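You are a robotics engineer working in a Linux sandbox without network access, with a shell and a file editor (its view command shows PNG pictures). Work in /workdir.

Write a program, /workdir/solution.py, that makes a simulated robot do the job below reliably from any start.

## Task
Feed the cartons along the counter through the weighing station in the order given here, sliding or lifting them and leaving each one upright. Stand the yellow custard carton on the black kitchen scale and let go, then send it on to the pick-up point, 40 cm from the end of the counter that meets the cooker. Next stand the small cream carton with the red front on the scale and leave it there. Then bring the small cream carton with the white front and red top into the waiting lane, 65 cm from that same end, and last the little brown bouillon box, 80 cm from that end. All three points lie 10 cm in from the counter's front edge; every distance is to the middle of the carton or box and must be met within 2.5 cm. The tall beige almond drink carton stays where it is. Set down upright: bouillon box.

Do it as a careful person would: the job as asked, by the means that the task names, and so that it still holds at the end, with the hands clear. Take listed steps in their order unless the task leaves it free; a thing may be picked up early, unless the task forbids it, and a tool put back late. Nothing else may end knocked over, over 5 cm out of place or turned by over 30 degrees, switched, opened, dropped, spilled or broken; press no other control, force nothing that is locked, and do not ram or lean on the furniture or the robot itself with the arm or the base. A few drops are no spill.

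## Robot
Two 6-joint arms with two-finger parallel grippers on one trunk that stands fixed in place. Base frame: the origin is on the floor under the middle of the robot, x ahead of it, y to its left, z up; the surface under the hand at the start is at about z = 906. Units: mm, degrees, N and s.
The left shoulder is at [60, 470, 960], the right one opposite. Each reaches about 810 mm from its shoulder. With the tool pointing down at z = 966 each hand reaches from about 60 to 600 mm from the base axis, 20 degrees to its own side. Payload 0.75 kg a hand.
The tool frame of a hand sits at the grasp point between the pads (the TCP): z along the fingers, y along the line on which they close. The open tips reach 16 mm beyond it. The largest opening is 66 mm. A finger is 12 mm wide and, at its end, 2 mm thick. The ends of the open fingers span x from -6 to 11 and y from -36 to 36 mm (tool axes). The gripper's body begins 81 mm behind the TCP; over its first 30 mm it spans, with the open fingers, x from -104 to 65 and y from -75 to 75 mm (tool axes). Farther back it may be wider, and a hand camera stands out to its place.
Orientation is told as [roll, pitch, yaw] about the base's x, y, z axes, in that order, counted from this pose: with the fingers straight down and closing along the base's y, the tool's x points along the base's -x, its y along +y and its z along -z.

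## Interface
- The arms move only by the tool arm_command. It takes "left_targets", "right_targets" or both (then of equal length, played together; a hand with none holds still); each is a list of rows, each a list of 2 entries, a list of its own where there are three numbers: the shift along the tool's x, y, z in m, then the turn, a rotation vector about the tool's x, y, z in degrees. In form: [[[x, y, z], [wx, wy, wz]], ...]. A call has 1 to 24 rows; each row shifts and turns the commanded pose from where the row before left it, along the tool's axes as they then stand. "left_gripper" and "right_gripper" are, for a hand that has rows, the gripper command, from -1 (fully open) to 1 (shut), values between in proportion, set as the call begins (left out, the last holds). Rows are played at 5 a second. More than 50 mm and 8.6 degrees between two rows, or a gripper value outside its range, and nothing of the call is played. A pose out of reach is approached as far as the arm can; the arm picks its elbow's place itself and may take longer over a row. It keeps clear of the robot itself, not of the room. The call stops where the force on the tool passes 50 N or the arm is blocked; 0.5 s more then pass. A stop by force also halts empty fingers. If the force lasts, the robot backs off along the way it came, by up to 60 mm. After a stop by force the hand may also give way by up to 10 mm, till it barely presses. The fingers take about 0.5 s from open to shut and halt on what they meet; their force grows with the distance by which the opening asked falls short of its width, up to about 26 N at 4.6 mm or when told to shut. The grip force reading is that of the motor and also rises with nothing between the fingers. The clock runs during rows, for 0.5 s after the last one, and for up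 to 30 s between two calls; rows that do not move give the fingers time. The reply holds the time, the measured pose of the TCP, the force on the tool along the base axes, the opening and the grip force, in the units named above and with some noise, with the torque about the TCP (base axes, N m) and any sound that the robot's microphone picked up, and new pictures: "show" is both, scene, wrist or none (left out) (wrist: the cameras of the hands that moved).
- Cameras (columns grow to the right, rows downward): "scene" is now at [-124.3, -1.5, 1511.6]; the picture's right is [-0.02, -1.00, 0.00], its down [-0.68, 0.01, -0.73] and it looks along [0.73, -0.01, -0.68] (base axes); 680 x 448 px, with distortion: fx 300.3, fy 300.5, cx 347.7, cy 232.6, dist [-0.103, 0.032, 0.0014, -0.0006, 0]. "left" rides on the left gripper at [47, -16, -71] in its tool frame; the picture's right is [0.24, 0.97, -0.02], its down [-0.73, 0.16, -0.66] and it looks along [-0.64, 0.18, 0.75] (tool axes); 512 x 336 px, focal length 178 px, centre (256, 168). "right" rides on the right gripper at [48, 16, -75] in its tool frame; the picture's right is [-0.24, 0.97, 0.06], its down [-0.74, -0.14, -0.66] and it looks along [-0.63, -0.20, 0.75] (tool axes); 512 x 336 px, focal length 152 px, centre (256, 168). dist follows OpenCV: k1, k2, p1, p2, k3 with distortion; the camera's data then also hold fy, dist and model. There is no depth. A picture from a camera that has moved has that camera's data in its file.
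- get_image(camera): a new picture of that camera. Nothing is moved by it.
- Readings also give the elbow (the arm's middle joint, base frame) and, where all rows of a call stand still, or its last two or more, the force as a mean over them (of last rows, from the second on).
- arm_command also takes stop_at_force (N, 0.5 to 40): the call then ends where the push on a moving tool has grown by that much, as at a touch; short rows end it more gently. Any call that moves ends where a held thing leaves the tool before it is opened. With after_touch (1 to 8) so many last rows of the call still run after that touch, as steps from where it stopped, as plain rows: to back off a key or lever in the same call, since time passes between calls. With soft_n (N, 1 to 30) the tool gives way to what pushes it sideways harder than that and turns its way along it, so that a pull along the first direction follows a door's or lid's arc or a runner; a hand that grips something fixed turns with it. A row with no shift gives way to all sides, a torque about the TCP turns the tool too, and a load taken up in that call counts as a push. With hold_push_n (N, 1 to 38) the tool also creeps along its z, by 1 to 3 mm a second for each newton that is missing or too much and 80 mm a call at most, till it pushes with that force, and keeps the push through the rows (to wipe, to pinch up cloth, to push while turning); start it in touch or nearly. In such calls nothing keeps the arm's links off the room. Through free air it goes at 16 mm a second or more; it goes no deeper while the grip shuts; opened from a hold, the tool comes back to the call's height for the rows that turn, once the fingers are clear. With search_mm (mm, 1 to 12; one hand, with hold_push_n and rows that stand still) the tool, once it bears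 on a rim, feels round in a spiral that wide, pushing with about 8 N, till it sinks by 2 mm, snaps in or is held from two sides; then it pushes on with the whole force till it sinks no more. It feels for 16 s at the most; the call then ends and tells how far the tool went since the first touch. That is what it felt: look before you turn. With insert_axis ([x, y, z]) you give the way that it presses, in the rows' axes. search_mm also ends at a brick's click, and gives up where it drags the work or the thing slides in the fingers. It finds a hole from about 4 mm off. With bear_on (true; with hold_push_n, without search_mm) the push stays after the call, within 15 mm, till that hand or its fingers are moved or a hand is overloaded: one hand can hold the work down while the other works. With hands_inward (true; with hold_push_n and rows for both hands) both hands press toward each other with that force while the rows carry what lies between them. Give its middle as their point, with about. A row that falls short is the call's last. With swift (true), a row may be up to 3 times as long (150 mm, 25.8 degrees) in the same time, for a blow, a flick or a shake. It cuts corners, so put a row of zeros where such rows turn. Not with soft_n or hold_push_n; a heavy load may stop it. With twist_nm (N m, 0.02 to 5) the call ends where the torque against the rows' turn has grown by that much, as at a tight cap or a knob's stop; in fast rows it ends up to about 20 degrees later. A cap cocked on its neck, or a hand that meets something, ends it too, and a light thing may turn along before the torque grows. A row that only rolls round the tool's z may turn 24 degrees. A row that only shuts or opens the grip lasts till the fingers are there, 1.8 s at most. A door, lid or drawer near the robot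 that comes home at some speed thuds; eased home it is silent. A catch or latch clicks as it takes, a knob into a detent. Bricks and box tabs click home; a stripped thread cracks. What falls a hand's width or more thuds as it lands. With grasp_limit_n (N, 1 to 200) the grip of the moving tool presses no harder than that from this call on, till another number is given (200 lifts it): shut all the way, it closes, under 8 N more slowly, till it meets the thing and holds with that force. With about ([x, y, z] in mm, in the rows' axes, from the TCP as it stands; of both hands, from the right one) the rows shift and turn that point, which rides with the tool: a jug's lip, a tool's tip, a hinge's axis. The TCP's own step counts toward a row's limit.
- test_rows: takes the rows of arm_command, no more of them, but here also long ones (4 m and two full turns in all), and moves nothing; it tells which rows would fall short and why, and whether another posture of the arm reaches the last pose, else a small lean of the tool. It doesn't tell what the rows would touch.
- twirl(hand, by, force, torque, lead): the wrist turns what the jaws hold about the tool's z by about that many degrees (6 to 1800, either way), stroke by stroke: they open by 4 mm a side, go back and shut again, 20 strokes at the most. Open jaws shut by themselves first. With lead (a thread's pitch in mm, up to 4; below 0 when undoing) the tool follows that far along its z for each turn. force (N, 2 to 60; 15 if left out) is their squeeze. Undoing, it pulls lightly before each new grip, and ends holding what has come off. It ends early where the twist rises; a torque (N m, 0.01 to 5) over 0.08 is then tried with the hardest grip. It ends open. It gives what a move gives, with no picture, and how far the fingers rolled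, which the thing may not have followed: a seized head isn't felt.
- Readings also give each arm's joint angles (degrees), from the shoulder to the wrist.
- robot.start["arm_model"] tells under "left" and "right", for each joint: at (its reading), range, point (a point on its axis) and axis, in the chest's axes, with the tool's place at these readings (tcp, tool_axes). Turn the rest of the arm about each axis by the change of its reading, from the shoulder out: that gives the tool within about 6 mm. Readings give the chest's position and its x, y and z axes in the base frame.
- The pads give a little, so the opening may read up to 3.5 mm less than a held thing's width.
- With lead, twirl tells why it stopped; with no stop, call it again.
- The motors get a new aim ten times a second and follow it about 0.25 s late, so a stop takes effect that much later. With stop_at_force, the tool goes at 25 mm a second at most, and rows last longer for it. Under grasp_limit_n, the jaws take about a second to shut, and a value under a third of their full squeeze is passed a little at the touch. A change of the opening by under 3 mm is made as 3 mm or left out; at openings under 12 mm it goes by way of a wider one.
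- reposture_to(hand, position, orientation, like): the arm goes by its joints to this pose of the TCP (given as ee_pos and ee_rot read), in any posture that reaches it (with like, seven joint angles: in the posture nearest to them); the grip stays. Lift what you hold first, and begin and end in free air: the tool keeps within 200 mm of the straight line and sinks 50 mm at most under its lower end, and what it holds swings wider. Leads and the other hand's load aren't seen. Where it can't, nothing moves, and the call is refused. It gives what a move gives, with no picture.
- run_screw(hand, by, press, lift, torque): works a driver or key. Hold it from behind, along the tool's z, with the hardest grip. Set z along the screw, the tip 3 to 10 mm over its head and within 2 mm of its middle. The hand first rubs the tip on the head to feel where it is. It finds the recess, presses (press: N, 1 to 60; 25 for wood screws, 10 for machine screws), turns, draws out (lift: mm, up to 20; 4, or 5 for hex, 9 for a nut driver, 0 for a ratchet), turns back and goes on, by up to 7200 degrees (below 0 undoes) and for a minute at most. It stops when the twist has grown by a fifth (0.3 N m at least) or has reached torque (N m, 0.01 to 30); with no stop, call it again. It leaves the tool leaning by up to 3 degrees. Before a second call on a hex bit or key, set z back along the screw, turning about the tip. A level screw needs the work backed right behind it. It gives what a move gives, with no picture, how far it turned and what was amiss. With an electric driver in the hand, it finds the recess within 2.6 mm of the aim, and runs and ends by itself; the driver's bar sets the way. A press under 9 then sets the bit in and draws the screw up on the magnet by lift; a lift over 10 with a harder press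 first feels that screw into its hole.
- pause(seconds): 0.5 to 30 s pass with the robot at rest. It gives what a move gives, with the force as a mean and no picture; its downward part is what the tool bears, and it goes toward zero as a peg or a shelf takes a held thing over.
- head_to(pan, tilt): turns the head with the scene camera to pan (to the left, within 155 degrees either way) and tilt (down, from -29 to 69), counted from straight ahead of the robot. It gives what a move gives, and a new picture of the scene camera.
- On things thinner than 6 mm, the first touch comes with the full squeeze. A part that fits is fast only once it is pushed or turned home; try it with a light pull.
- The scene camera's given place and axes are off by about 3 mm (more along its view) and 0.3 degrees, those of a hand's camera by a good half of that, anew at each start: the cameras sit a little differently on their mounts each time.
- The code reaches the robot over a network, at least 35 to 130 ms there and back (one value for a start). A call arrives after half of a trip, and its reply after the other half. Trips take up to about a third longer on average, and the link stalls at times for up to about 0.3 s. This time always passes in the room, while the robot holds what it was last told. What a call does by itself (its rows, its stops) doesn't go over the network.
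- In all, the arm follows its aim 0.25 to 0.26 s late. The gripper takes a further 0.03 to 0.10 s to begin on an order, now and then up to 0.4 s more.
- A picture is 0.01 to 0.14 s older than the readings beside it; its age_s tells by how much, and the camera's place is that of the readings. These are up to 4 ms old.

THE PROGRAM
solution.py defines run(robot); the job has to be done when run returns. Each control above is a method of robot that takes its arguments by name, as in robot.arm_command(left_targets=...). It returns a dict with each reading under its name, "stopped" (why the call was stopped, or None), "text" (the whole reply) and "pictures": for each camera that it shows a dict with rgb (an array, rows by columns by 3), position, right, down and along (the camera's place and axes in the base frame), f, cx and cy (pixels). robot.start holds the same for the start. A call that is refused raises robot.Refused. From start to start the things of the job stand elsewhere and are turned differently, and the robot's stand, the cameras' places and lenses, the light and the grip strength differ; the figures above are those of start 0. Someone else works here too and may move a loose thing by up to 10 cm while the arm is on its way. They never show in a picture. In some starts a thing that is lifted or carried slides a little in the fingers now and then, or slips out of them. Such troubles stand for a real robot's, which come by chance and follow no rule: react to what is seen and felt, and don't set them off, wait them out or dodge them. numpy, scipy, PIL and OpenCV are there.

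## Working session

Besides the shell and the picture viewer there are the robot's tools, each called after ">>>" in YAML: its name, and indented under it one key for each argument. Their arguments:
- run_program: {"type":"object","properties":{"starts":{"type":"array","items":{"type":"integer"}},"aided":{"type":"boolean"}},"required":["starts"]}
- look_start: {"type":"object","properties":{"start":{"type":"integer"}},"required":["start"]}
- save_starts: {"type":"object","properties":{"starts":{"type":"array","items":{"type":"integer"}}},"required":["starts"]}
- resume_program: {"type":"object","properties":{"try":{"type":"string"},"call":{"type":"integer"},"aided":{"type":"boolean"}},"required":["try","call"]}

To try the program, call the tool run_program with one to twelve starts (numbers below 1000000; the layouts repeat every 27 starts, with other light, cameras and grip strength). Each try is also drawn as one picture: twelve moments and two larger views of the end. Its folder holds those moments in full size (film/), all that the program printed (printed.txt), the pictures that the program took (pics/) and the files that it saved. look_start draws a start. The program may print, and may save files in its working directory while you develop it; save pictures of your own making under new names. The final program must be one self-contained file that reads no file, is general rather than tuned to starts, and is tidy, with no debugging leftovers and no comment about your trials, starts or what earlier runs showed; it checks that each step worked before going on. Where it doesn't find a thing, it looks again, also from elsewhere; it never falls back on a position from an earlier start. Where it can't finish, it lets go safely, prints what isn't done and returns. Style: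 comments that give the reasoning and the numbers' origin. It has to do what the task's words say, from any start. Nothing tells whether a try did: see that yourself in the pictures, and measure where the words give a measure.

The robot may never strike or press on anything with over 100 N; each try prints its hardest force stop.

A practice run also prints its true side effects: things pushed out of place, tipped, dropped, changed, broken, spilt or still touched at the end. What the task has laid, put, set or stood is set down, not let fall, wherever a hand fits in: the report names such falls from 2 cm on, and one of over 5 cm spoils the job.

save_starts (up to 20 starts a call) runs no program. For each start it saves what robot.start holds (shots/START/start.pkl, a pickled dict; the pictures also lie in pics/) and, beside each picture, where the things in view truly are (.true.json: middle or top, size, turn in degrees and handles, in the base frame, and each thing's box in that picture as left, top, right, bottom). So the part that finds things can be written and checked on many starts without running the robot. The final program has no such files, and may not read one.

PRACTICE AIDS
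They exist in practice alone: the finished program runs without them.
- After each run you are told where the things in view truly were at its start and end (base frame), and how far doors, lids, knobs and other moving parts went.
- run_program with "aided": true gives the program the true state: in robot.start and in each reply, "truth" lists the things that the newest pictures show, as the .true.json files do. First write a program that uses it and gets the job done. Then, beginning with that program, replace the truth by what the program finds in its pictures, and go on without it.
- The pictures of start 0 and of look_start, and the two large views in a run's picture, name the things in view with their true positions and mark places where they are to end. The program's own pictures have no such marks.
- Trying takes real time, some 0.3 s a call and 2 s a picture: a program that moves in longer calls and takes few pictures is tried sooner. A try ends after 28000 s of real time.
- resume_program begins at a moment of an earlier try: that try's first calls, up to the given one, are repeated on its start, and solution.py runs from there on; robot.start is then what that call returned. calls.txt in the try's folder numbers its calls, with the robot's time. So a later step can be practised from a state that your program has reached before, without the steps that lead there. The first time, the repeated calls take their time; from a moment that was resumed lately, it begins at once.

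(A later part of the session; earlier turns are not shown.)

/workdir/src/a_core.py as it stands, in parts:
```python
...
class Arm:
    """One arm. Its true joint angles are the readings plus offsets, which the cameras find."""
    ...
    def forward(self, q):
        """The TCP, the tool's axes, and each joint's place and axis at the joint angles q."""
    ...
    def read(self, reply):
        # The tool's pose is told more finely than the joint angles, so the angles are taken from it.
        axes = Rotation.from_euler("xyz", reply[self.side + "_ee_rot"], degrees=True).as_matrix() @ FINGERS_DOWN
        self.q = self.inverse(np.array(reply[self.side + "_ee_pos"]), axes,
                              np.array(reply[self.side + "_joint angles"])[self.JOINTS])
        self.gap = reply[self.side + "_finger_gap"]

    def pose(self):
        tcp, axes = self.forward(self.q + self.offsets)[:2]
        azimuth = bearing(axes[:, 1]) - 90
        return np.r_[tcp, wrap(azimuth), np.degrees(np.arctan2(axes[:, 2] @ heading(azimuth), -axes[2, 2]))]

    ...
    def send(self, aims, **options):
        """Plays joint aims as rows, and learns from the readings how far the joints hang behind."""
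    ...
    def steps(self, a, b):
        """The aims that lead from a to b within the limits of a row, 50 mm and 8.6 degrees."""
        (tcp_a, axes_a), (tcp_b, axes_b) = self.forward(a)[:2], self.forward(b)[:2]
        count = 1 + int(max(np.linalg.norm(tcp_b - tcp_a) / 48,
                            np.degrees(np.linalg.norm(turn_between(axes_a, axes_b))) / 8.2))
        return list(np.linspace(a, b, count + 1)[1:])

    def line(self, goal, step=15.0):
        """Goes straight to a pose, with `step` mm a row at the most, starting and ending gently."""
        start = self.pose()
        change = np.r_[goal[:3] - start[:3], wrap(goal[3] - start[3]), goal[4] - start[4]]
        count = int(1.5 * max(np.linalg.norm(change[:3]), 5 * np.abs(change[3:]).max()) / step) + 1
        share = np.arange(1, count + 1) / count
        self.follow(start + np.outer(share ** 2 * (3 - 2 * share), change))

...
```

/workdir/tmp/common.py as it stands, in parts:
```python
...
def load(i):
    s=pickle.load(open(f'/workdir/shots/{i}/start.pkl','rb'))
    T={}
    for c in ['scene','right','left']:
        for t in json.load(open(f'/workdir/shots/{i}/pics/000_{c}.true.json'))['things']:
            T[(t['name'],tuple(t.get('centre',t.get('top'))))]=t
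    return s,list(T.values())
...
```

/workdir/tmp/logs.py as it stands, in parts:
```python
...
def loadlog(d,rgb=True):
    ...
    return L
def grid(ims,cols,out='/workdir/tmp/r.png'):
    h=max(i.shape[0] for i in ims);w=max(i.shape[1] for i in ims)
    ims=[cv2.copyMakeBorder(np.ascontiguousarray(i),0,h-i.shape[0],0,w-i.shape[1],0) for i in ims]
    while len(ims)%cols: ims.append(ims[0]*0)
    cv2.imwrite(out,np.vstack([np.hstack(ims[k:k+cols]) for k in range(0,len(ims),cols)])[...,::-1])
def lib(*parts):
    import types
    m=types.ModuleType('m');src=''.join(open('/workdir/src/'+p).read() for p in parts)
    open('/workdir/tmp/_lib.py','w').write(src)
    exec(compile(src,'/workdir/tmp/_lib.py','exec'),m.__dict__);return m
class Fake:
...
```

View /workdir/runs/012_start4/film.png

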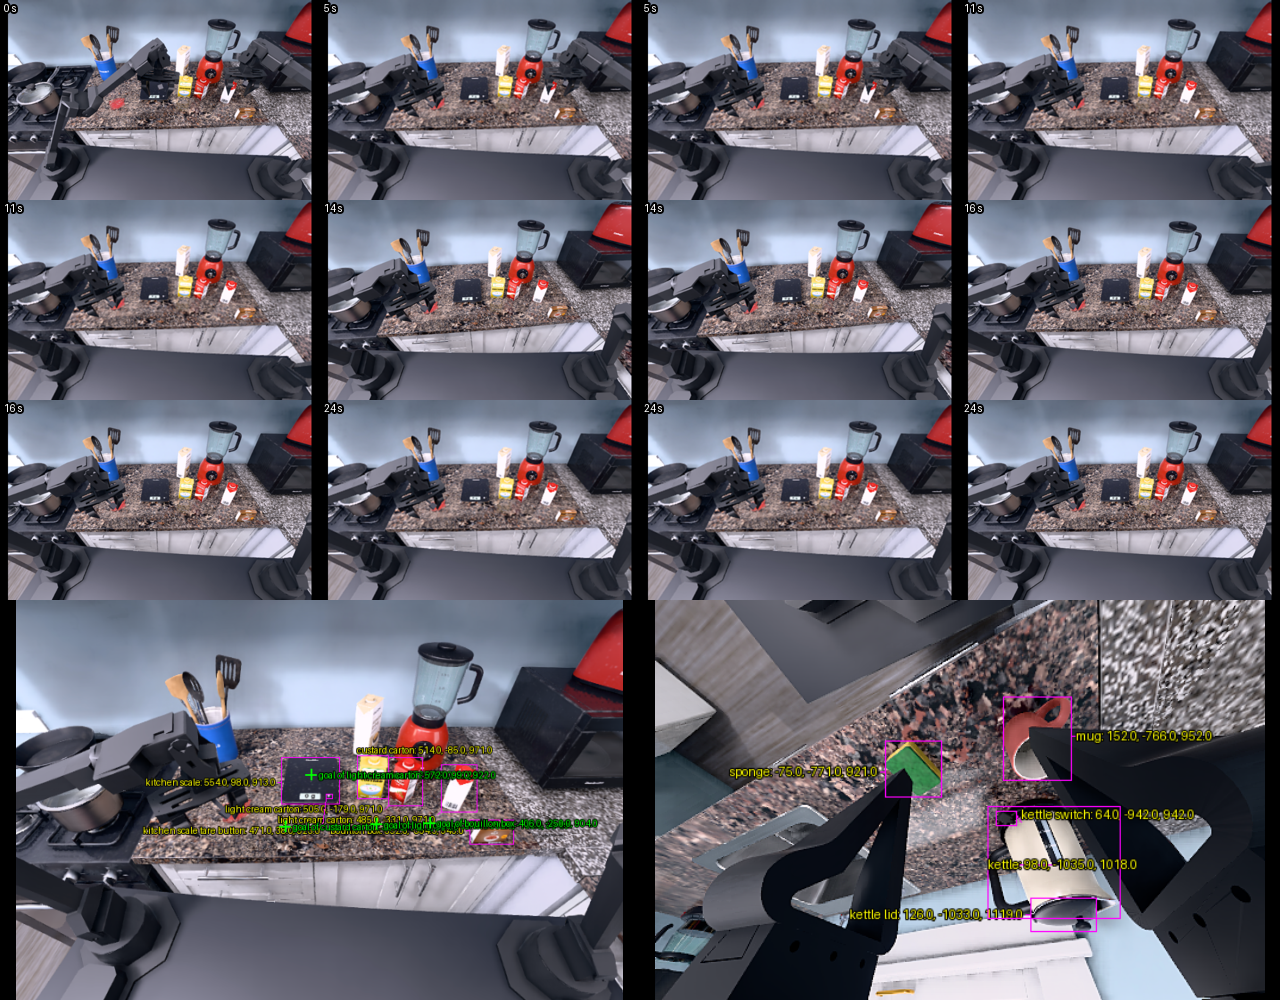

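```bash
cd /workdir && head -c 1200 runs/012_start4/calls.txt; echo; python3 - <<'E'
import sys;sys.path.insert(0,'/workdir/tmp')
from logs import *
m=lib('a_core.py')
for d,rng in(('012_start2',(29,36)),('012_start2',(46,52)),('012_start2',(63,72)),('012_start2',(82,88))):
    L=loadlog('/workdir/runs/'+d);A=m.Arm(Fake(L),'right');n=-1
    for name,kw,r in L:
        if name!='note':
            n+=1;last=r
            if rng[0]<=n<=rng[1] and r.get('stopped'): print(n,'STOP',r['right_joint angles'],r['right_wrist_force'],r['right_torque'])
        elif kw=='send' and rng[0]<=n<=rng[1]:
            pl=A.forward(r['q'])[2]
            print(n,len(r['aims']),'q',r['q'],'aim-q',r['aims'][-1]-r['q'],'sense',r['sense'],'F',r['force'],last['right_torque'],'span',round(np.linalg.norm(pl[4]-pl[1])))
    print()
E
```

```text
1 1.6 s arm_command
2 2.6 s arm_command
3 5.0 s arm_command
4 6.5 s arm_command
5 11.2 s arm_command
6 13.2 s arm_command
7 14.4 s head_to
8 15.9 s head_to

29 7 q [ 33.6  41.2  54.3 -32.5  19.7  33.9] aim-q [-0.1  0.1  0.  -1.8 -0.4  1.6] sense [-1.  1. -1. -1. -1.  1.] F [-20.8, -14.6, -0.3] [0.05, -0.2, 0.08] span 563
30 6 q [ 33.7  41.3  52.1 -28.2  23.3  29.6] aim-q [-0.1 -1.4 -0.5 -1.3 -0.7  0.7] sense [-0.8 -1.  -1.   1.   1.  -1. ] F [-19.5, -13.6, -10.2] [0.14, -0.38, 0.2] span 568
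31 2 q [ 33.6  41.2  52.3 -28.   21.9  28.9] aim-q [-0.1 -1.8 -1.2 -1.3 -0.9  0.8] sense [-1. -1. -1.  1. -1. -1.] F [-11.8, -7.8, -10.5] [-0.18, 0.16, -0.17] span 567
32 2 q [ 33.6  41.2  51.9 -29.4  22.2  30.3] aim-q [-0.1 -2.2 -1.4  0.  -0.2 -0.3] sense [-1.  -1.  -1.   0.8  1.  -0.1] F [-8.2, -7.3, -11.4] [0.25, -0.25, 0.19] span 568
33 2 q [ 33.7  41.3  51.1 -27.7  22.6  28.7] aim-q [-0.2 -2.7 -0.9 -0.3 -0.4 -0.1] sense [-1. -1. -1.  1.  1. -1.] F [-7.0, -6.0, -13.8] [0.17, -0.32, 0.19] span 570
34 2 q [ 33.7  41.3  51.3 -28.3  22.4  29.2] aim-q [-0.2 -3.1  0.3 -0.3 -1.   0.2] sense [-1.  -1.   1.  -1.  -0.8  1. ] F [24.0, 18.3, -2.6] [-0.2, 0.38, -0.18] span 569
35 STOP [35.9, 38.2, 0.0, 58.0, -36.3, 22.3, 37.9] [-19.7, -15.0, -3.2] [-0.3, 0.29, -0.25]
36 7 q [ 35.9  38.2  57.9 -36.3  22.3  37.9] aim-q [-0.  -0.1  0.1 -0.  -0.1  0. ] sense [ 1. -1.  1. -1.  1.  1.] F [3.7, 2.6, 1.4] [0.01, 0.1, 0.0] span 556

46 7 q [ 35.9  36.8  62.1 -40.5  17.2  42.1] aim-q [ 0.3  0.3  0.1 -0.6  0.6  1.1] sense [-1.  1. -1. -1. -1.  1.] F [-16.3, -14.0, 0.2] [-0.16, -0.02, -0.03] span 547
47 9 q [ 35.9  37.   58.4 -30.6  21.7  32.1] aim-q [ 0.4 -1.7 -0.3 -0.5  0.6  0.5] sense [-1. -1. -1.  1.  1. -1.] F [-13.7, -11.9, -10.5] [0.17, -0.33, 0.23] span 555
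48 2 q [ 35.9  37.   58.1 -31.   21.3  31.8] aim-q [ 0.4 -2.7 -0.4 -0.4 -0.1  0.6] sense [-0.7 -1.  -1.   0.1 -1.  -1. ] F [1.1, -1.1, -10.2] [-0.2, 0.37, -0.23] span 556
49 2 q [ 35.9  37.   57.8 -29.8  21.1  31.4] aim-q [ 0.4 -3.6 -0.3 -1.2 -0.1  1.3] sense [-0.7 -1.  -1.   1.  -1.  -0.3] F [9.0, 7.3, -12.3] [-0.29, 0.19, -0.12] span 557
50 2 q [ 35.9  37.   57.9 -31.9  20.8  32.8] aim-q [ 0.5 -4.6  0.2 -0.4  0.4  0.7] sense [-0.5 -1.   0.1 -1.  -0.6  1. ] F [29.5, 21.2, -9.5] [0.0, 0.12, -0.02] span 556
51 STOP [36.0, 36.9, 0.0, 57.9, -30.9, 21.4, 32.3] [2.9, 1.4, 1.0] [0.18, -0.14, 0.12]
52 7 q [ 36.3  36.9  60.9 -36.1  19.3  37.9] aim-q [ 0.2 -2.9  0.4 -1.2 -0.4  1.3] sense [-0.1  1.   1.  -1.  -1.   1. ] F [21.9, 18.3, -4.2] [-0.19, 0.31, -0.26] span 550

63 7 q [ 39.   38.2  59.8 -56.6  25.4  60.8] aim-q [-0.2  0.6 -0.1  0.4  0.2 -0.3] sense [-1.  1. -1. -1. -1.  1.] F [-7.1, -4.8, 1.9] [-0.07, 0.24, -0.18] span 552
64 9 q [ 38.9  38.4  56.  -46.4  29.2  49.8] aim-q [-0.1 -1.4 -1.1 -0.1  0.4 -0.1] sense [-0.9 -1.  -1.   1.   1.  -1. ] F [-10.2, -9.3, -11.5] [0.18, -0.28, 0.27] span 560
65 2 q [ 39.   38.4  55.  -47.5  28.7  50.8] aim-q [-0.  -2.3 -1.  -0.2 -0.2 -0. ] sense [-0.4 -1.  -1.  -1.  -1.   1. ] F [-1.5, -0.5, -10.6] [-0.14, 0.29, -0.31] span 562
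66 2 q [ 39.   38.4  55.1 -48.   28.6  51. ] aim-q [ 0.  -3.2 -0.8  0.8 -0.1 -1. ] sense [-0.1 -1.  -0.5  0.5 -0.9 -1. ] F [18.7, 16.4, -6.8] [-0.11, 0.3, -0.29] span 562
67 2 q [ 39.   38.4  55.1 -47.2  28.6  50.2] aim-q [ 0.  -4.1 -0.8  0.8  0.3 -0.8] sense [-0.  -1.  -0.5  1.  -0.1 -1. ] F [15.2, 13.1, -14.1] [0.09, -0.26, 0.27] span 562
68 2 q [ 39.1  38.4  55.1 -46.6  28.9  50.2] aim-q [-0.  -5.1 -0.8 -0.   0.4 -0.2] sense [-0.  -1.  -0.5  0.3  0.9  0.6] F [24.3, 21.3, -15.9] [0.04, -0.23, 0.22] span 562
69 2 q [ 39.   38.4  55.1 -47.4  28.9  50.6] aim-q [-0.1 -6.  -0.7 -0.1 -0.  -0.3] sense [-0.5 -1.  -0.5 -1.  -0.2  1. ] F [23.6, 20.1, -18.7] [0.0, 0.07, -0.07] span 562
70 STOP [39.3, 38.4, 0.0, 57.0, -48.8, 28.7, 52.3] [-17.7, -15.5, -7.9] [0.09, -0.16, 0.19]
71 STOP [39.1, 38.3, 0.0, 56.8, -48.6, 28.3, 52.7] [1.4, 1.3, -1.2] [0.12, -0.23, 0.26]
72 7 q [ 39.1  38.4  56.6 -48.5  28.5  52.6] aim-q [-0.  -0.1  0.1  0.  -0.3 -0. ] sense [ 0.5  0.2  1.  -1.  -1.   1. ] F [0.6, -0.2, 0.8] [0.08, 0.01, 0.06] span 559

82 7 q [ 30.8  36.1  63.5  44.3  17.  -47.8] aim-q [-0.1  0.8 -0.1  0.5 -0.4 -0.6] sense [ 1.  1. -1.  1. -1. -1.] F [-18.9, -7.5, 0.1] [0.17, -0.29, -0.24] span 544
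83 9 q [ 30.8  36.2  60.4  34.3  21.2 -37.7] aim-q [-0.1 -1.3 -1.2 -0.5 -0.1  0.8] sense [ 1. -1. -1. -1.  1.  1.] F [-12.5, -4.8, -11.6] [0.22, -0.28, -0.2] span 551
84 2 q [ 30.8  36.3  58.4  31.8  21.7 -35.2] aim-q [-0.2 -2.5 -0.3  1.1 -1.2 -0.6] sense [ 0.8 -1.  -1.  -1.  -0.6  1. ] F [-1.7, 0.0, -11.5] [-0.14, 0.17, 0.16] span 555
85 2 q [ 30.8  36.1  59.6  33.8  20.6 -37. ] aim-q [-0.1 -3.4  0.3  1.1 -0.9 -0.6] sense [ 0.7 -1.   1.   1.  -1.  -1. ] F [32.0, 16.3, -4.8] [-0.24, 0.3, 0.24] span 553
86 2 q [ 30.7  36.2  59.2  33.3  21.3 -36.4] aim-q [-0.  -4.4 -0.5  1.  -0.6 -0.5] sense [ 1. -1. -1. -1.  1.  1.] F [10.7, 5.8, -17.4] [0.25, -0.26, -0.19] span 553
87 STOP [30.7, 36.1, 0.0, 59.3, 35.4, 20.9, -38.8] [0.5, 3.3, -0.9] [0.1, -0.31, -0.25]
88 8 q [ 30.8  36.   62.8  44.8  16.9 -48.2] aim-q [-0.  -2.5 -0.2 -0.4 -0.   0.5] sense [ 1.  1.  1.  1. -1. -1.] F [23.4, 11.3, -5.5] [-0.18, 0.28, 0.31] span 546
```

```bash
cd /workdir && cat > tmp/sends.py <<'E'
import sys;sys.path.insert(0,'/workdir/tmp')
from logs import *
m=lib('a_core.py')
def sends(pats):
    out=[]
    for p in pats:
      for d in sorted(glob.glob(f'/workdir/runs/{p}*')):
        L=pickle.load(open(d+'/log.pkl','rb'))
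        for c in L[0][2]['pictures'].values(): c['rgb']=np.zeros((2,2,3))
        A={s:m.Arm(Fake(L),s) for s in('left','right')};n=-1
        for name,kw,r in L:
            if name!='note': n+=1;last=r
            elif kw=='send':
                a=A[r['side']];tcp,axes,pl,hg=a.forward(r['q'])
                F=np.array(r['force']);T=np.array(last[r['side']+'_torque'])
                r.update(run=os.path.basename(d),n=n,tcp=tcp,pl=pl,hg=hg,reach=np.hypot(*(tcp-a.shoulder)[:2]),span=np.linalg.norm(pl[4]-pl[1]),
                  tau=np.array([hg[j]@(np.cross((tcp-pl[j])/1000,F)+T) for j in range(6)]),lag=r['aims'][-1]-r['q'],moved=r['q']-r['q0'],arm=a)
                out.append(r)
    return out
E
cat > tmp/p1.py <<'E'
from sends import *
import matplotlib;matplotlib.use('Agg');import matplotlib.pyplot as plt
S=[s for s in sends(sys.argv[1:]) if s['side']=='right']
runs=sorted({s['run'] for s in S})
f,ax=plt.subplots(3,len(runs),figsize=(16,10))
for i,rn in enumerate(runs):
    R=[s for s in S if s['run']==rn]
    for k,j in enumerate((1,2)):
        for s in R:
            mv=s['moved'][j];ax[k,i].plot(s['reach'],s['lag'][j],'^' if mv<-.25 else 'v' if mv>.25 else '.',color='r' if 24.5<s['gap']<30 else 'b',ms=4)
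        ax[k,i].grid();ax[k,i].set_ylim(-6 if j==1 else -2.5,2)
    ax[0,i].set_title(rn)
    ax[2,i].plot([s['lag'][1] for s in R],[s['tau'][1] for s in R],'.');ax[2,i].grid()
plt.tight_layout();plt.savefig('/workdir/tmp/r.png',dpi=90)
E
cd tmp && python3 p1.py 011 012_start2 012_start8 012_start14
```

```text
Traceback (most recent call last):
  File "/workdir/tmp/p1.py", line 2, in <module>
    import matplotlib;matplotlib.use('Agg');import matplotlib.pyplot as plt
    ^^^^^^^^^^^^^^^^^
ModuleNotFoundError: No module named 'matplotlib'
```

View /workdir/tmp/r.png

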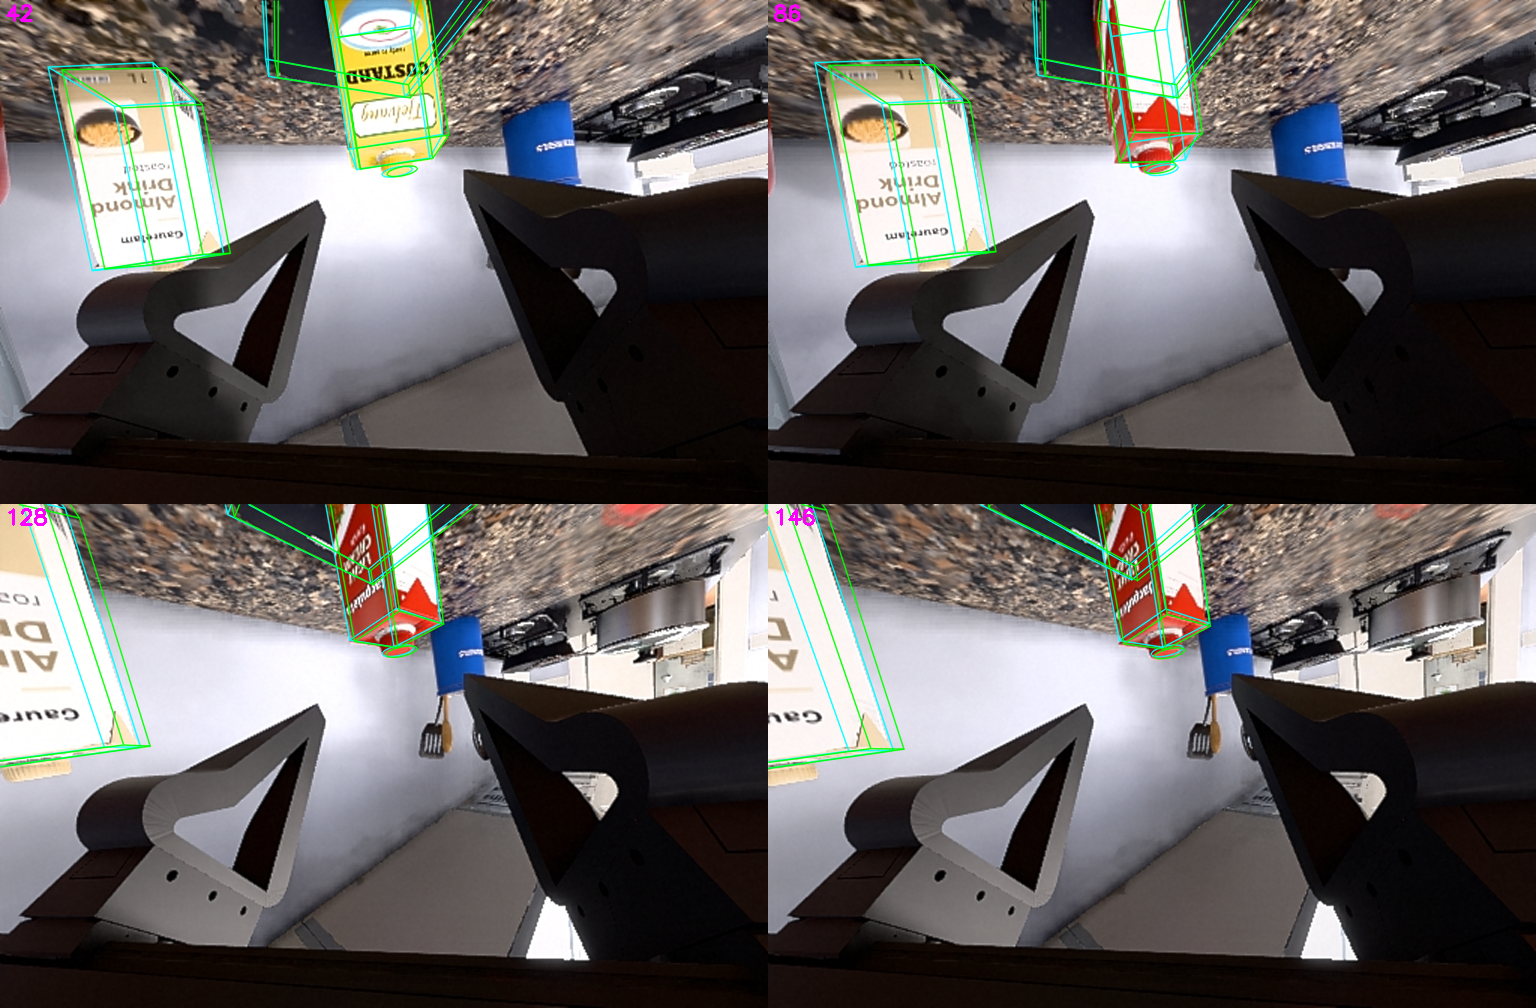

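```bash
cd /workdir && cat >> tmp/sends.py <<'E'
def scatter(pts,xr,yr,title='',w=380,h=300):
    im=np.full((h,w,3),255,np.uint8)
    X=lambda x:int(35+(x-xr[0])/(xr[1]-xr[0])*(w-45));Y=lambda y:int(h-20-(y-yr[0])/(yr[1]-yr[0])*(h-40))
    for x in np.arange(xr[0],xr[1]+1e-6,xr[2]): cv2.line(im,(X(x),Y(yr[0])),(X(x),Y(yr[1])),(220,)*3);cv2.putText(im,f'{x:g}',(X(x)-12,h-5),0,.35,(0,0,0))
    for y in np.arange(yr[0],yr[1]+1e-6,yr[2]): cv2.line(im,(X(xr[0]),Y(y)),(X(xr[1]),Y(y)),(220,)*3);cv2.putText(im,f'{y:g}',(2,Y(y)+3),0,.35,(0,0,0))
    for x,y,c,mk in pts: cv2.drawMarker(im,(X(x),Y(y)),c,mk,6)
    cv2.putText(im,title,(40,14),0,.45,(0,0,0));return im
E
cat > tmp/p1.py <<'E'
from sends import *
S=[s for s in sends(sys.argv[1:]) if s['side']=='right']
runs=sorted({s['run'] for s in S});ims=[]
for rn in runs:
    R=[s for s in S if s['run']==rn]
    ims.append(scatter([(s['reach'],s['lag'][1],(255,0,0) if 24.5<s['gap']<30 else (0,0,255),5 if s['moved'][1]<-.25 else 6 if s['moved'][1]>.25 else 1) for s in R],(200,800,100),(-6,2,1),rn))
ims.append(scatter([(s['lag'][1],s['tau'][1],(0,0,0),1) for s in S],(-6,2,1),(-5,20,5),'tau'))
ims.append(scatter([(s['lag'][2],s['tau'][2],(0,0,0),1) for s in S],(-3,2,1),(-10,10,5),'tau elbow'))
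grid(ims,4)
E
cd tmp && python3 p1.py 011 012_start2 012_start8 012_start14
```

```text
(no output)
```

View /workdir/tmp/r.png

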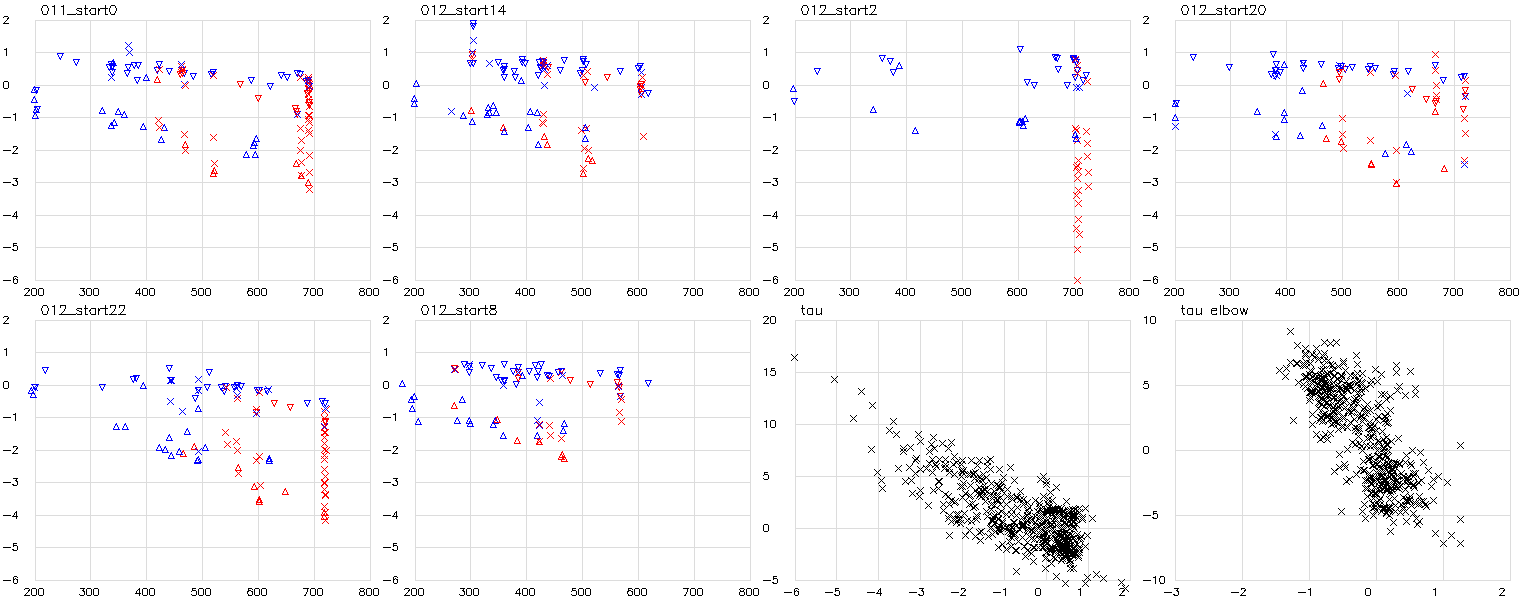

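```bash
cd /workdir && cat tmp/common.py | head -30; python3 - <<'E'
import json,glob,numpy as np
for i in range(27):
    T={}
    for f in glob.glob(f'shots/{i}/pics/*.true.json'):
        d=json.load(open(f))
        for t in (d if isinstance(d,list) else d['things']):
            T.setdefault(t['name'],{})[str(t.get('centre',t.get('top')))]=t
    def r(n):
        return [(int(np.hypot(p[0]-60,p[1]+470)),int(np.hypot(p[0]-60,p[1]-470))) for p in (t.get('centre',t.get('top')) for t in T.get(n,{}).values())]
    print(i,'cus',r('custard carton'),'pan',r('kitchen scale pan'),'cre',r('light cream carton'))
E
```

```text
import json,pickle,numpy as np,cv2,glob,os
from scipy.spatial.transform import Rotation as Ro
np.set_printoptions(precision=2,suppress=True,linewidth=200)
R0=np.diag([-1.,1,-1])
def load(i):
    s=pickle.load(open(f'/workdir/shots/{i}/start.pkl','rb'))
    T={}
    for c in ['scene','right','left']:
        for t in json.load(open(f'/workdir/shots/{i}/pics/000_{c}.true.json'))['things']:
            T[(t['name'],tuple(t.get('centre',t.get('top'))))]=t
    return s,list(T.values())
def proj(p,X):
    X=np.asarray(X,float)
    R=np.array([p['right'],p['down'],p['along']])
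    c=(X-np.asarray(p['position']))@R.T
    x=c[...,0]/c[...,2];y=c[...,1]/c[...,2]
    if 'dist' in p:
        k1,k2,p1,p2,k3=p['dist'];r=x*x+y*y;g=1+r*(k1+r*(k2+r*k3))
        x,y=x*g+2*p1*x*y+p2*(r+2*x*x),y*g+p1*(r+2*y*y)+2*p2*x*y
    return np.stack([p['f']*x+p['cx'],p.get('fy',p['f'])*y+p['cy']],-1)
0 cus [(527, 785)] pan [(707, 721)] cre [(473, 899), (426, 957)]
1 cus [(535, 831)] pan [(706, 761)] cre [(511, 926), (437, 981)]
2 cus [(721, 833)] pan [(837, 744)] cre [(665, 922), (600, 998)]
3 cus [(579, 1104)] pan [(656, 989)] cre [(592, 1188), (578, 1250)]
4 cus [(595, 717)] pan [(765, 632)] cre [(531, 786), (447, 906)]
5 cus [(552, 844)] pan [(695, 778)] cre [(537, 984), (458, 1029)]
6 cus [(484, 832)] pan [(678, 761)] cre [(416, 945), (372, 1004)]
7 cus [(451, 1055)] pan [(549, 925)] cre [(471, 1179), (467, 1236)]
8 cus [(464, 1216)] pan [(571, 1216)] cre [(425, 1273), (444, 1344)]
9 cus [(463, 967)] pan [(600, 859)] cre [(473, 1060), (413, 1148)]
10 cus [(600, 853)] pan [(727, 769)] cre [(559, 957), (538, 1066)]
11 cus [(526, 800)] pan [(674, 674)] cre [(467, 891), (391, 983)]
12 cus [(485, 773)] pan [(655, 697)] cre [(429, 881), (356, 966)]
13 cus [(614, 747)] pan [(767, 688)] cre [(538, 847), (445, 929)]
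14 cus [(500, 1236)] pan [(611, 1178)] cre [(431, 1237), (429, 1304)]
15 cus [(545, 788)] pan [(702, 706)] cre [(478, 870), (406, 957)]
16 cus [(546, 733)] pan [(685, 655)] cre [(449, 844), (355, 903)]
17 cus [(610, 781)] pan [(789, 695)] cre [(562, 865), (498, 960)]
18 cus [(542, 741)] pan [(731, 669)] cre [(510, 830), (407, 914)]
19 cus [(461, 1077)] pan [(578, 964)] cre [(449, 1146), (463, 1246)]
20 cus [(601, 820)] pan [(738, 745)] cre [(558, 949), (502, 1049)]
21 cus [(433, 936)] pan [(568, 839)] cre [(411, 1057), (407, 1154)]
22 cus [(603, 955)] pan [(731, 871)] cre [(570, 1059), (545, 1119)]
23 cus [(529, 812)] pan [(684, 711)] cre [(478, 904), (420, 984)]
24 cus [(577, 907)] pan [(699, 832)] cre [(533, 1033), (529, 1143)]
25 cus [(409, 985)] pan [(583, 918)] cre [(428, 1123), (418, 1200)]
26 cus [(630, 964)] pan [(726, 885)] cre [(626, 1114), (581, 1192)]
```

```bash
cd /workdir/tmp && python3 - <<'E'
from sends import *
for s in sends(['012_start22']):
    if 29<=s['n']<=66: print(s['n'],len(s['aims']),'r',round(s['reach']),'z',round(s['tcp'][2],1),'q',s['q'][[1,2,4]],'lag',s['lag'][[1,2,4]],'F',s['force'],'gap',s['gap'])
E
```

```text
29 5 r 602 z 1056.1 q [18.9 90.6 31.3] lag [-2.2 -0.5  0.1] F [-7.0, -4.1, -10.1] gap 25.9
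30 2 r 603 z 1057.8 q [18.9 90.3 30.8] lag [-3.1 -0.7 -0.1] F [1.2, 0.3, -10.9] gap 25.9
31 2 r 602 z 1063.8 q [18.5 89.9 31.5] lag [-3.6 -0.4 -0.1] F [2.9, 0.0, -14.9] gap 25.9
32 2 r 603 z 1070.2 q [18.  89.9 30.7] lag [-3.5  0.3 -0.3] F [19.6, 11.3, -5.2] gap 25.9
33 8 r 657 z 1098.8 q [24.1 74.9 18.5] lag [-0.7 -0.9 -0.7] F [-16.3, -10.2, -6.7] gap 25.9
34 7 r 719 z 1078.0 q [38.3 53.8 18.4] lag [-1.1 -0.8 -0.3] F [-26.6, -14.7, -11.0] gap 25.9
35 2 r 719 z 1078.2 q [38.3 53.7 18.6] lag [-2.6 -0.2 -0.9] F [-4.2, -0.9, -8.7] gap 25.9
36 2 r 719 z 1078.2 q [38.3 53.7 18.6] lag [-3.   0.5 -1.5] F [18.9, 9.3, -0.1] gap 25.9
37 2 r 719 z 1075.7 q [38.2 54.6 17.3] lag [-3.4 -0.2 -0.5] F [25.8, 13.6, -0.9] gap 25.9
38 2 r 719 z 1077.1 q [38.2 53.8 18.9] lag [-3.8 -0.8 -0.5] F [4.1, 1.1, -12.5] gap 25.9
39 2 r 720 z 1080.5 q [38.3 53.7 17.8] lag [-4.2 -0.1 -0.6] F [23.4, 13.1, -5.3] gap 25.9
40 5 r 718 z 1070.8 q [37.9 56.1 16. ] lag [-4.   0.6 -1.1] F [29.9, 16.7, -1.5] gap 25.9
41 2 r 718 z 1070.4 q [37.8 56.7 15.1] lag [-3.2  0.3 -0.6] F [24.9, 15.4, 0.5] gap 25.9
42 2 r 718 z 1070.6 q [37.8 56.5 15.7] lag [-2.3 -0.6 -0. ] F [-7.3, -5.7, -10.0] gap 25.9
43 2 r 718 z 1070.7 q [37.7 56.5 15.7] lag [-2.  -0.7 -0.3] F [-3.4, -2.5, -6.4] gap 25.9
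44 2 r 718 z 1072.3 q [37.7 56.2 16. ] lag [-1.6 -0.6 -0.8] F [-15.6, -10.2, -9.8] gap 25.9
45 2 r 719 z 1074.4 q [37.8 56.2 15.3] lag [-1.3  0.2 -0.8] F [-8.3, -6.0, -5.2] gap 25.9
46 7 r 719 z 1074.9 q [37.8 56.2 15. ] lag [-1.3  0.1 -0.6] F [0.4, -1.7, -0.3] gap 65.9
47 10 r 619 z 1131.4 q [17.7 71.1 32.1] lag [-2.3  0.4  0.3] F [18.1, 10.9, 4.2] gap 65.9
49 2 r 618 z 1140.2 q [17.7 69.3 34.3] lag [-0.1 -0.5  0.2] F [-15.0, -7.0, -7.5] gap 65.9
52 8 r 688 z 1092.7 q [31.2 60.8 22.6] lag [-0.6  0.6 -1.3] F [-18.3, -10.5, -4.9] gap 65.9
54 6 r 715 z 1073.4 q [37.2 56.5 16.9] lag [-0.5  0.4 -1.1] F [-20.1, -11.5, -3.6] gap 65.9
55 2 r 720 z 1070.3 q [38.5 55.  16.6] lag [-0.6  0.6 -1.3] F [-21.1, -11.9, -3.7] gap 65.9
56 7 r 722 z 1071.6 q [38.7 54.9 15.9] lag [-0.7  0.7 -0.6] F [-1.9, -1.4, 3.4] gap 25.7
57 5 r 720 z 1075.1 q [38.6 53.2 19.3] lag [-1.5 -0.  -0.9] F [-20.9, -10.9, -9.1] gap 25.7
58 2 r 722 z 1084.6 q [38.7 52.4 18.4] lag [-2.   0.1 -1.5] F [-16.2, -10.0, -8.1] gap 25.7
59 11 r 648 z 1071.8 q [23.4 80.3 15.9] lag [-3.3  0.4  0.2] F [17.3, 15.4, -5.2] gap 25.7
60 10 r 593 z 1066.9 q [16.6 92.5 31.4] lag [-3.1 -0.3 -0. ] F [10.7, 14.3, -7.8] gap 25.7
61 2 r 596 z 1074.4 q [16.6 91.7 31.2] lag [-2.3 -1.2 -0.5] F [-3.4, -3.2, -9.9] gap 25.7
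62 6 r 596 z 1068.8 q [16.7 92.9 30.4] lag [-0.8  0.2 -0. ] F [-0.8, 2.4, 1.7] gap 25.7
63 2 r 596 z 1056.5 q [17.8 93.2 31.2] lag [-0.9  0.3  0.4] F [2.5, 1.4, 1.2] gap 25.7
64 7 r 596 z 1056.9 q [17.9 93.3 31.4] lag [-0.9  0.2  0.2] F [0.5, 0.1, 2.4] gap 65.7
65 10 r 506 z 1117.7 q [ 1.2 96.7 44.6] lag [-1.9 -0.1 -0.2] F [4.0, 5.4, -5.1] gap 65.7
```

```bash
cd /workdir && cat > tmp/mkexp.py <<'E'
import sys,pickle,base64,zlib,numpy as np
# usage: mkexp.py run call body.py ; builds an experiment for resume_program
run,call,body=sys.argv[1],int(sys.argv[2]),sys.argv[3]
L=pickle.load(open(f'/workdir/runs/{run}/log.pkl','rb'));n=-1;st={}
for name,kw,r in L:
    if name!='note': n+=1
    elif kw=='send' and n<=call: st[r['side']]=dict(aim=r['aims'][-1].tolist(),off=r['off'].tolist(),sense=r['sense'].tolist())
s={k:v for k,v in L[0][2].items() if k!='truth'}
s['pictures']={c:{k:(np.asarray(v).tolist() if k in('position','right','down','along','dist') else v) for k,v in p.items()} for c,p in s['pictures'].items()}
src=''.join(open('/workdir/src/'+p).read() for p in('a_core.py','b_calib.py','c_see.py','d_plan.py'))
src+=f'\nS0={s!r}\nST={st!r}\n'+'''
def get_arm(robot,side):
    for p in S0['pictures'].values(): p['rgb']=np.zeros((2,2,3))
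    class F: start=S0
    a=Arm(F,side);a.robot=robot;a.read(robot.start);a.aim=np.array(ST[side]['aim']);a.offsets=np.array(ST[side]['off']);a.sense=np.array(ST[side]['sense'])
    np.set_printoptions(precision=1,suppress=True,linewidth=200)
    return a
'''+open(body).read()
open('/workdir/solution.py','w').write(src)
E
cat > tmp/x1.py <<'E'
def run(robot):
    a=get_arm(robot,'right');q0=a.q.copy();z0=a.pose()[2]
    for lead in (1,2,3,4,5,6,7,8,9,8,6,4,2,0,-1):
        aim=q0+[0,-lead,-0.5,0,-.3,0]
        try: r=a.send(a.steps(a.aim,aim)+[aim]*4)
        except Stop as e: print('stop',str(e)[:60]);break
        print(lead,(a.q-q0)[[1,2,4]],round(a.pose()[2]-z0,1),r['right_wrist_force'])
E
python3 tmp/mkexp.py 012_start2 29 tmp/x1.py
```

```text
(no output)
```

>>> resume_program:
  try: "012_start2"
  call: 29
  aided: true

```text
start 2: the program ran to its end; ended at 121 s after 7 calls; force stops 1, the hardest at 50 N; side effects: passata carton/cap is still touched; picture: runs/013_start2/film.png
truly, at the start (base frame, mm): custard carton middle [675.0, -92.0, 980.0], turned -92.0 degrees; kitchen scale pan top [693.0, 78.0, 932.0], turned -82.0 degrees; counter worktop top [632.0, -15.0, 914.0], turned -84.0 degrees; light cream carton middle [675.0, -217.0, 980.0], turned -69.0 degrees; light cream carton middle [646.0, -339.0, 980.0], turned -125.0 degrees; bouillon box middle [547.0, -410.0, 950.0], turned -84.0 degrees; lid middle [646.0, -339.0, 1045.0], turned -125.0 degrees; lid middle [675.0, -217.0, 1045.0], turned -69.0 degrees; lid middle [675.0, -92.0, 1045.0], turned -92.0 degrees; kitchen scale middle [675.0, 76.0, 923.0], turned -82.0 degrees
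truly, at the end (base frame, mm): custard carton middle [674.0, -91.0, 981.0], turned -93.0 degrees; kitchen scale pan top [693.0, 78.0, 932.0], turned -82.0 degrees; counter worktop top [632.0, -15.0, 914.0], turned -84.0 degrees; light cream carton middle [675.0, -217.0, 980.0], turned -69.0 degrees; light cream carton middle [646.0, -339.0, 980.0], turned -125.0 degrees; bouillon box middle [547.0, -410.0, 950.0], turned -84.0 degrees; lid middle [674.0, -92.0, 1045.0], turned -93.0 degrees; blender speed dial middle [739.0, -266.0, 998.0], turned to 0.0 degrees (shut 0.0, open 120.0); kitchen scale middle [675.0, 76.0, 923.0], turned -82.0 degrees; almond drink carton middle [899.0, -113.0, 1015.0], turned -91.0 degrees; lid middle [899.0, -113.0, 1115.0], turned -91.0 degrees; lid middle [646.0, -339.0, 1045.0], turned -125.0 degrees; saucepan lid middle [404.0, 676.0, 1049.0], turned 6.0 degrees; blender middle [824.0, -303.0, 989.0], turned -114.0 degrees; blender jug middle [813.0, -326.0, 1166.0], turned -114.0 degrees; saucepan middle [487.0, 684.0, 983.0], turned 6.0 degrees
truly, parts that move: cooker oven dial turns from 0 (shut) to 260 (open) degrees: 0 at the start, 0 to 0 on the way, 0 at the end; cooker front right knob turns from 0 (shut) to 160 (open) degrees: 0 at the start, 0 to 0 on the way, 0 at the end; cooker back right knob turns from 0 (shut) to 160 (open) degrees: 0 at the start, 0 to 0 on the way, 0 at the end; blender speed dial turns from 0 (shut) to 120 (open) degrees: 0 at the start, 0 to 0 on the way, 0 at the end; top counter drawer slides from 0 (shut) to 475 (open) mm: 0 at the start, 0 to 0 on the way, 0 at the end
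1 [ 0.  -0.2  0.3] -0.1 [-14.1, -11.7, -4.1]
2 [-0.  -0.1  0.2] -0.2 [5.2, 4.6, -5.2]
3 [ 0.  -0.1  0.4] -0.3 [4.5, 0.6, -9.0]
4 [-0.  -0.2  0.5] 0.1 [20.7, 15.0, -9.5]
5 [-0.  -0.1  0.3] 0.5 [33.8, 25.6, -8.8]
6 [-0.  -0.1  0.4] -0.2 [30.8, 23.4, -15.0]
stop stopped in row 3 (right hand): the force on the tool passed
```

```bash
cd /workdir/tmp && cat > p2.py <<'E'
from sends import *
S=sends(sys.argv[1:])
# which thing is held: by order of grips
rows=[]
for s in S:
    A=s['aims'];A=np.vstack([s['aim0'],A])
    s['load']=1.0 if 24.6<s['gap']<30 else 0.
    s['dir']=np.zeros(6)
    for j in range(6):
        d=np.diff(A[:,j]);d=d[np.abs(d)>.02][-3:]
        if len(A)>5 and len(d)==3 and abs(np.sign(d).sum())==3 and np.sign(s['moved'][j])==np.sign(d[0]) and abs(s['moved'][j])>1: s['dir'][j]=np.sign(d[0])
    pl=s['pl'];tcp=s['tcp']
    masses=[(0.8,(pl[1]+pl[2])/2,1),(0.75,(pl[2]+pl[4])/2,2),(0.85,(pl[4]+tcp)/2,5)]
    s['g']=np.array([sum(mm*9.81*s['hg'][j]@np.cross((c-pl[j])/1000,[0,0,-1]) for mm,c,k in masses if j<=k) for j in range(6)])
    s['l']=np.array([4*s['load']*s['hg'][j]@np.cross((tcp-pl[j])/1000,[0,0,-1]) for j in range(6)])
np.set_printoptions(precision=3)
for j in range(6):
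    R=[s for s in S if s['dir'][j] and abs(s['lag'][j])<5]
    X=np.array([[1,s['dir'][j],s['g'][j],s['dir'][j]*abs(s['g'][j]),s['l'][j],s['dir'][j]*abs(s['l'][j])] for s in R]);y=np.array([s['lag'][j] for s in R])
    c=np.linalg.solve(X.T@X+.01*np.eye(6),X.T@y);print('joint',j,len(R),c,'rms',(y-X@c).std().round(2),'g range',X[:,2].min().round(1),X[:,2].max().round(1))
    if j in(1,2,3,4):
      for rn in sorted({s['run']+s['side'][0] for s in R}):
        k=np.array([s['run']+s['side'][0]==rn for s in R])
        if k.sum()<8: continue
        e=(y-X@c)[k];d=X[k,1];c2=np.linalg.lstsq(np.c_[d*0+1,d],e,rcond=None)[0]
        print('    ',rn,k.sum(),c2.round(2),(e-c2[0]-c2[1]*d).std().round(2),end='')
      print()
E
python3 p2.py 011 012
```

```text
joint 0 183 [ 0.234 -0.084  0.     0.     0.     0.   ] rms 0.5 g range 0.0 0.0
joint 1 212 [ 0.396  0.5   -0.172  0.077 -0.269  0.055] rms 0.3 g range 0.2 9.0
     011_start0r 39 [-0.01  0.  ] 0.19     012_start14r 42 [0.05 0.05] 0.18     012_start20r 33 [0.07 0.06] 0.19     012_start22r 34 [-0.34 -0.07] 0.22     012_start2r 20 [ 0.42 -0.14] 0.32     012_start8r 40 [-0.06  0.01] 0.2
joint 2 239 [-1.287  0.778  0.296 -0.119 -0.126  0.133] rms 0.31 g range 3.3 4.4
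     011_start0r 36 [-0.11  0.1 ] 0.21     012_start14r 46 [0.03 0.03] 0.23     012_start20r 41 [-0.03  0.1 ] 0.24     012_start22r 41 [ 0.25 -0.1 ] 0.35     012_start2r 27 [ 0.02 -0.17] 0.33     012_start8r 44 [-0.14 -0.  ] 0.2
joint 3 139 [-0.033  0.083  0.16   0.688 -0.689 -0.672] rms 0.57 g range -0.3 0.6
     011_start0r 26 [0.41 0.07] 0.55     012_start14r 28 [ 0.07 -0.12] 0.55     012_start20r 23 [ 0.18 -0.02] 0.38     012_start22r 24 [-0.04 -0.02] 0.39     012_start2r 21 [-0.24  0.14] 0.54     012_start8r 17 [-0.62 -0.05] 0.37
joint 4 245 [-0.049  0.136 -0.068  0.465 -0.522 -0.339] rms 0.4 g range -0.2 0.8
     011_start0r 38 [0.04 0.04] 0.29     012_start14r 54 [0.01 0.05] 0.24     012_start20r 39 [-0.01  0.05] 0.25     012_start22r 39 [-0.08 -0.07] 0.28     012_start2r 26 [0.14 0.08] 0.51     012_start8r 48 [ 0.03 -0.02] 0.18
joint 5 195 [0.139 0.106 0.157 0.141 0.012 0.051] rms 0.52 g range -0.0 0.0
```

```bash
cd /workdir/tmp && cat >> p2.py <<'E'
print('simple')
for j in (1,2,3,4):
    R=[s for s in S if s['dir'][j] and abs(s['lag'][j])<5];runs=sorted({s['run']+s['side'] for s in R})
    lev=np.array([np.cross(s['hg'][j],s['tcp']-s['pl'][j])[2]/-1000 for s in R]);d=np.array([s['dir'][j] for s in R]);W=np.array([4*s['load'] for s in R]);y=np.array([s['lag'][j] for s in R])
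    X=np.c_[lev,lev*W,d,d*abs(lev),d*abs(lev)*W,[[s['run']+s['side']==r for r in runs] for s in R]]
    c=np.linalg.solve(X.T@X+.01*np.eye(X.shape[1]),X.T@y);print(j,c[:5],c[5:].round(1),(y-X@c).std().round(2))
    if j>1:
        X=np.delete(X,[0,3],1);c=np.linalg.solve(X.T@X+.01*np.eye(X.shape[1]),X.T@y);print(j,c[:3],c[3:].round(1),(y-X@c).std().round(2))
E
python3 p2.py 011 012 | sed -n '/simple/,$p'
```

```text
simple
1 [-2.398 -0.201  0.392  1.071  0.024] [0.6 0.7 0.5 0.7 0.2 1.4 1.  0.5 0.7 0.5] 0.25
2 [ 0.983 -0.124  0.588 -0.706  0.129] [-0.6 -0.5 -0.5 -0.6 -0.3 -1.3 -0.4 -0.6 -0.8 -0.7] 0.27
2 [-0.077  0.327  0.097] [-0.3 -0.1 -0.2 -0.2  0.1 -0.9 -0.  -0.3 -0.4 -0.3] 0.28
3 [-0.252 -0.862  0.043  3.827 -0.908] [ 0.4  0.   0.2  0.  -0.2 -0.6] 0.48
3 [-0.681  0.184 -0.455] [ 0.4  0.   0.1 -0.1 -0.3 -0.6] 0.5
4 [-0.86  -0.478  0.184  1.547 -0.346] [ 0.   0.  -0.  -0.1  0.1 -4.3  0. ] 0.29
4 [-0.541  0.302 -0.17 ] [-0.  -0.1 -0.1 -0.1  0.  -4.5 -0.1] 0.3
```

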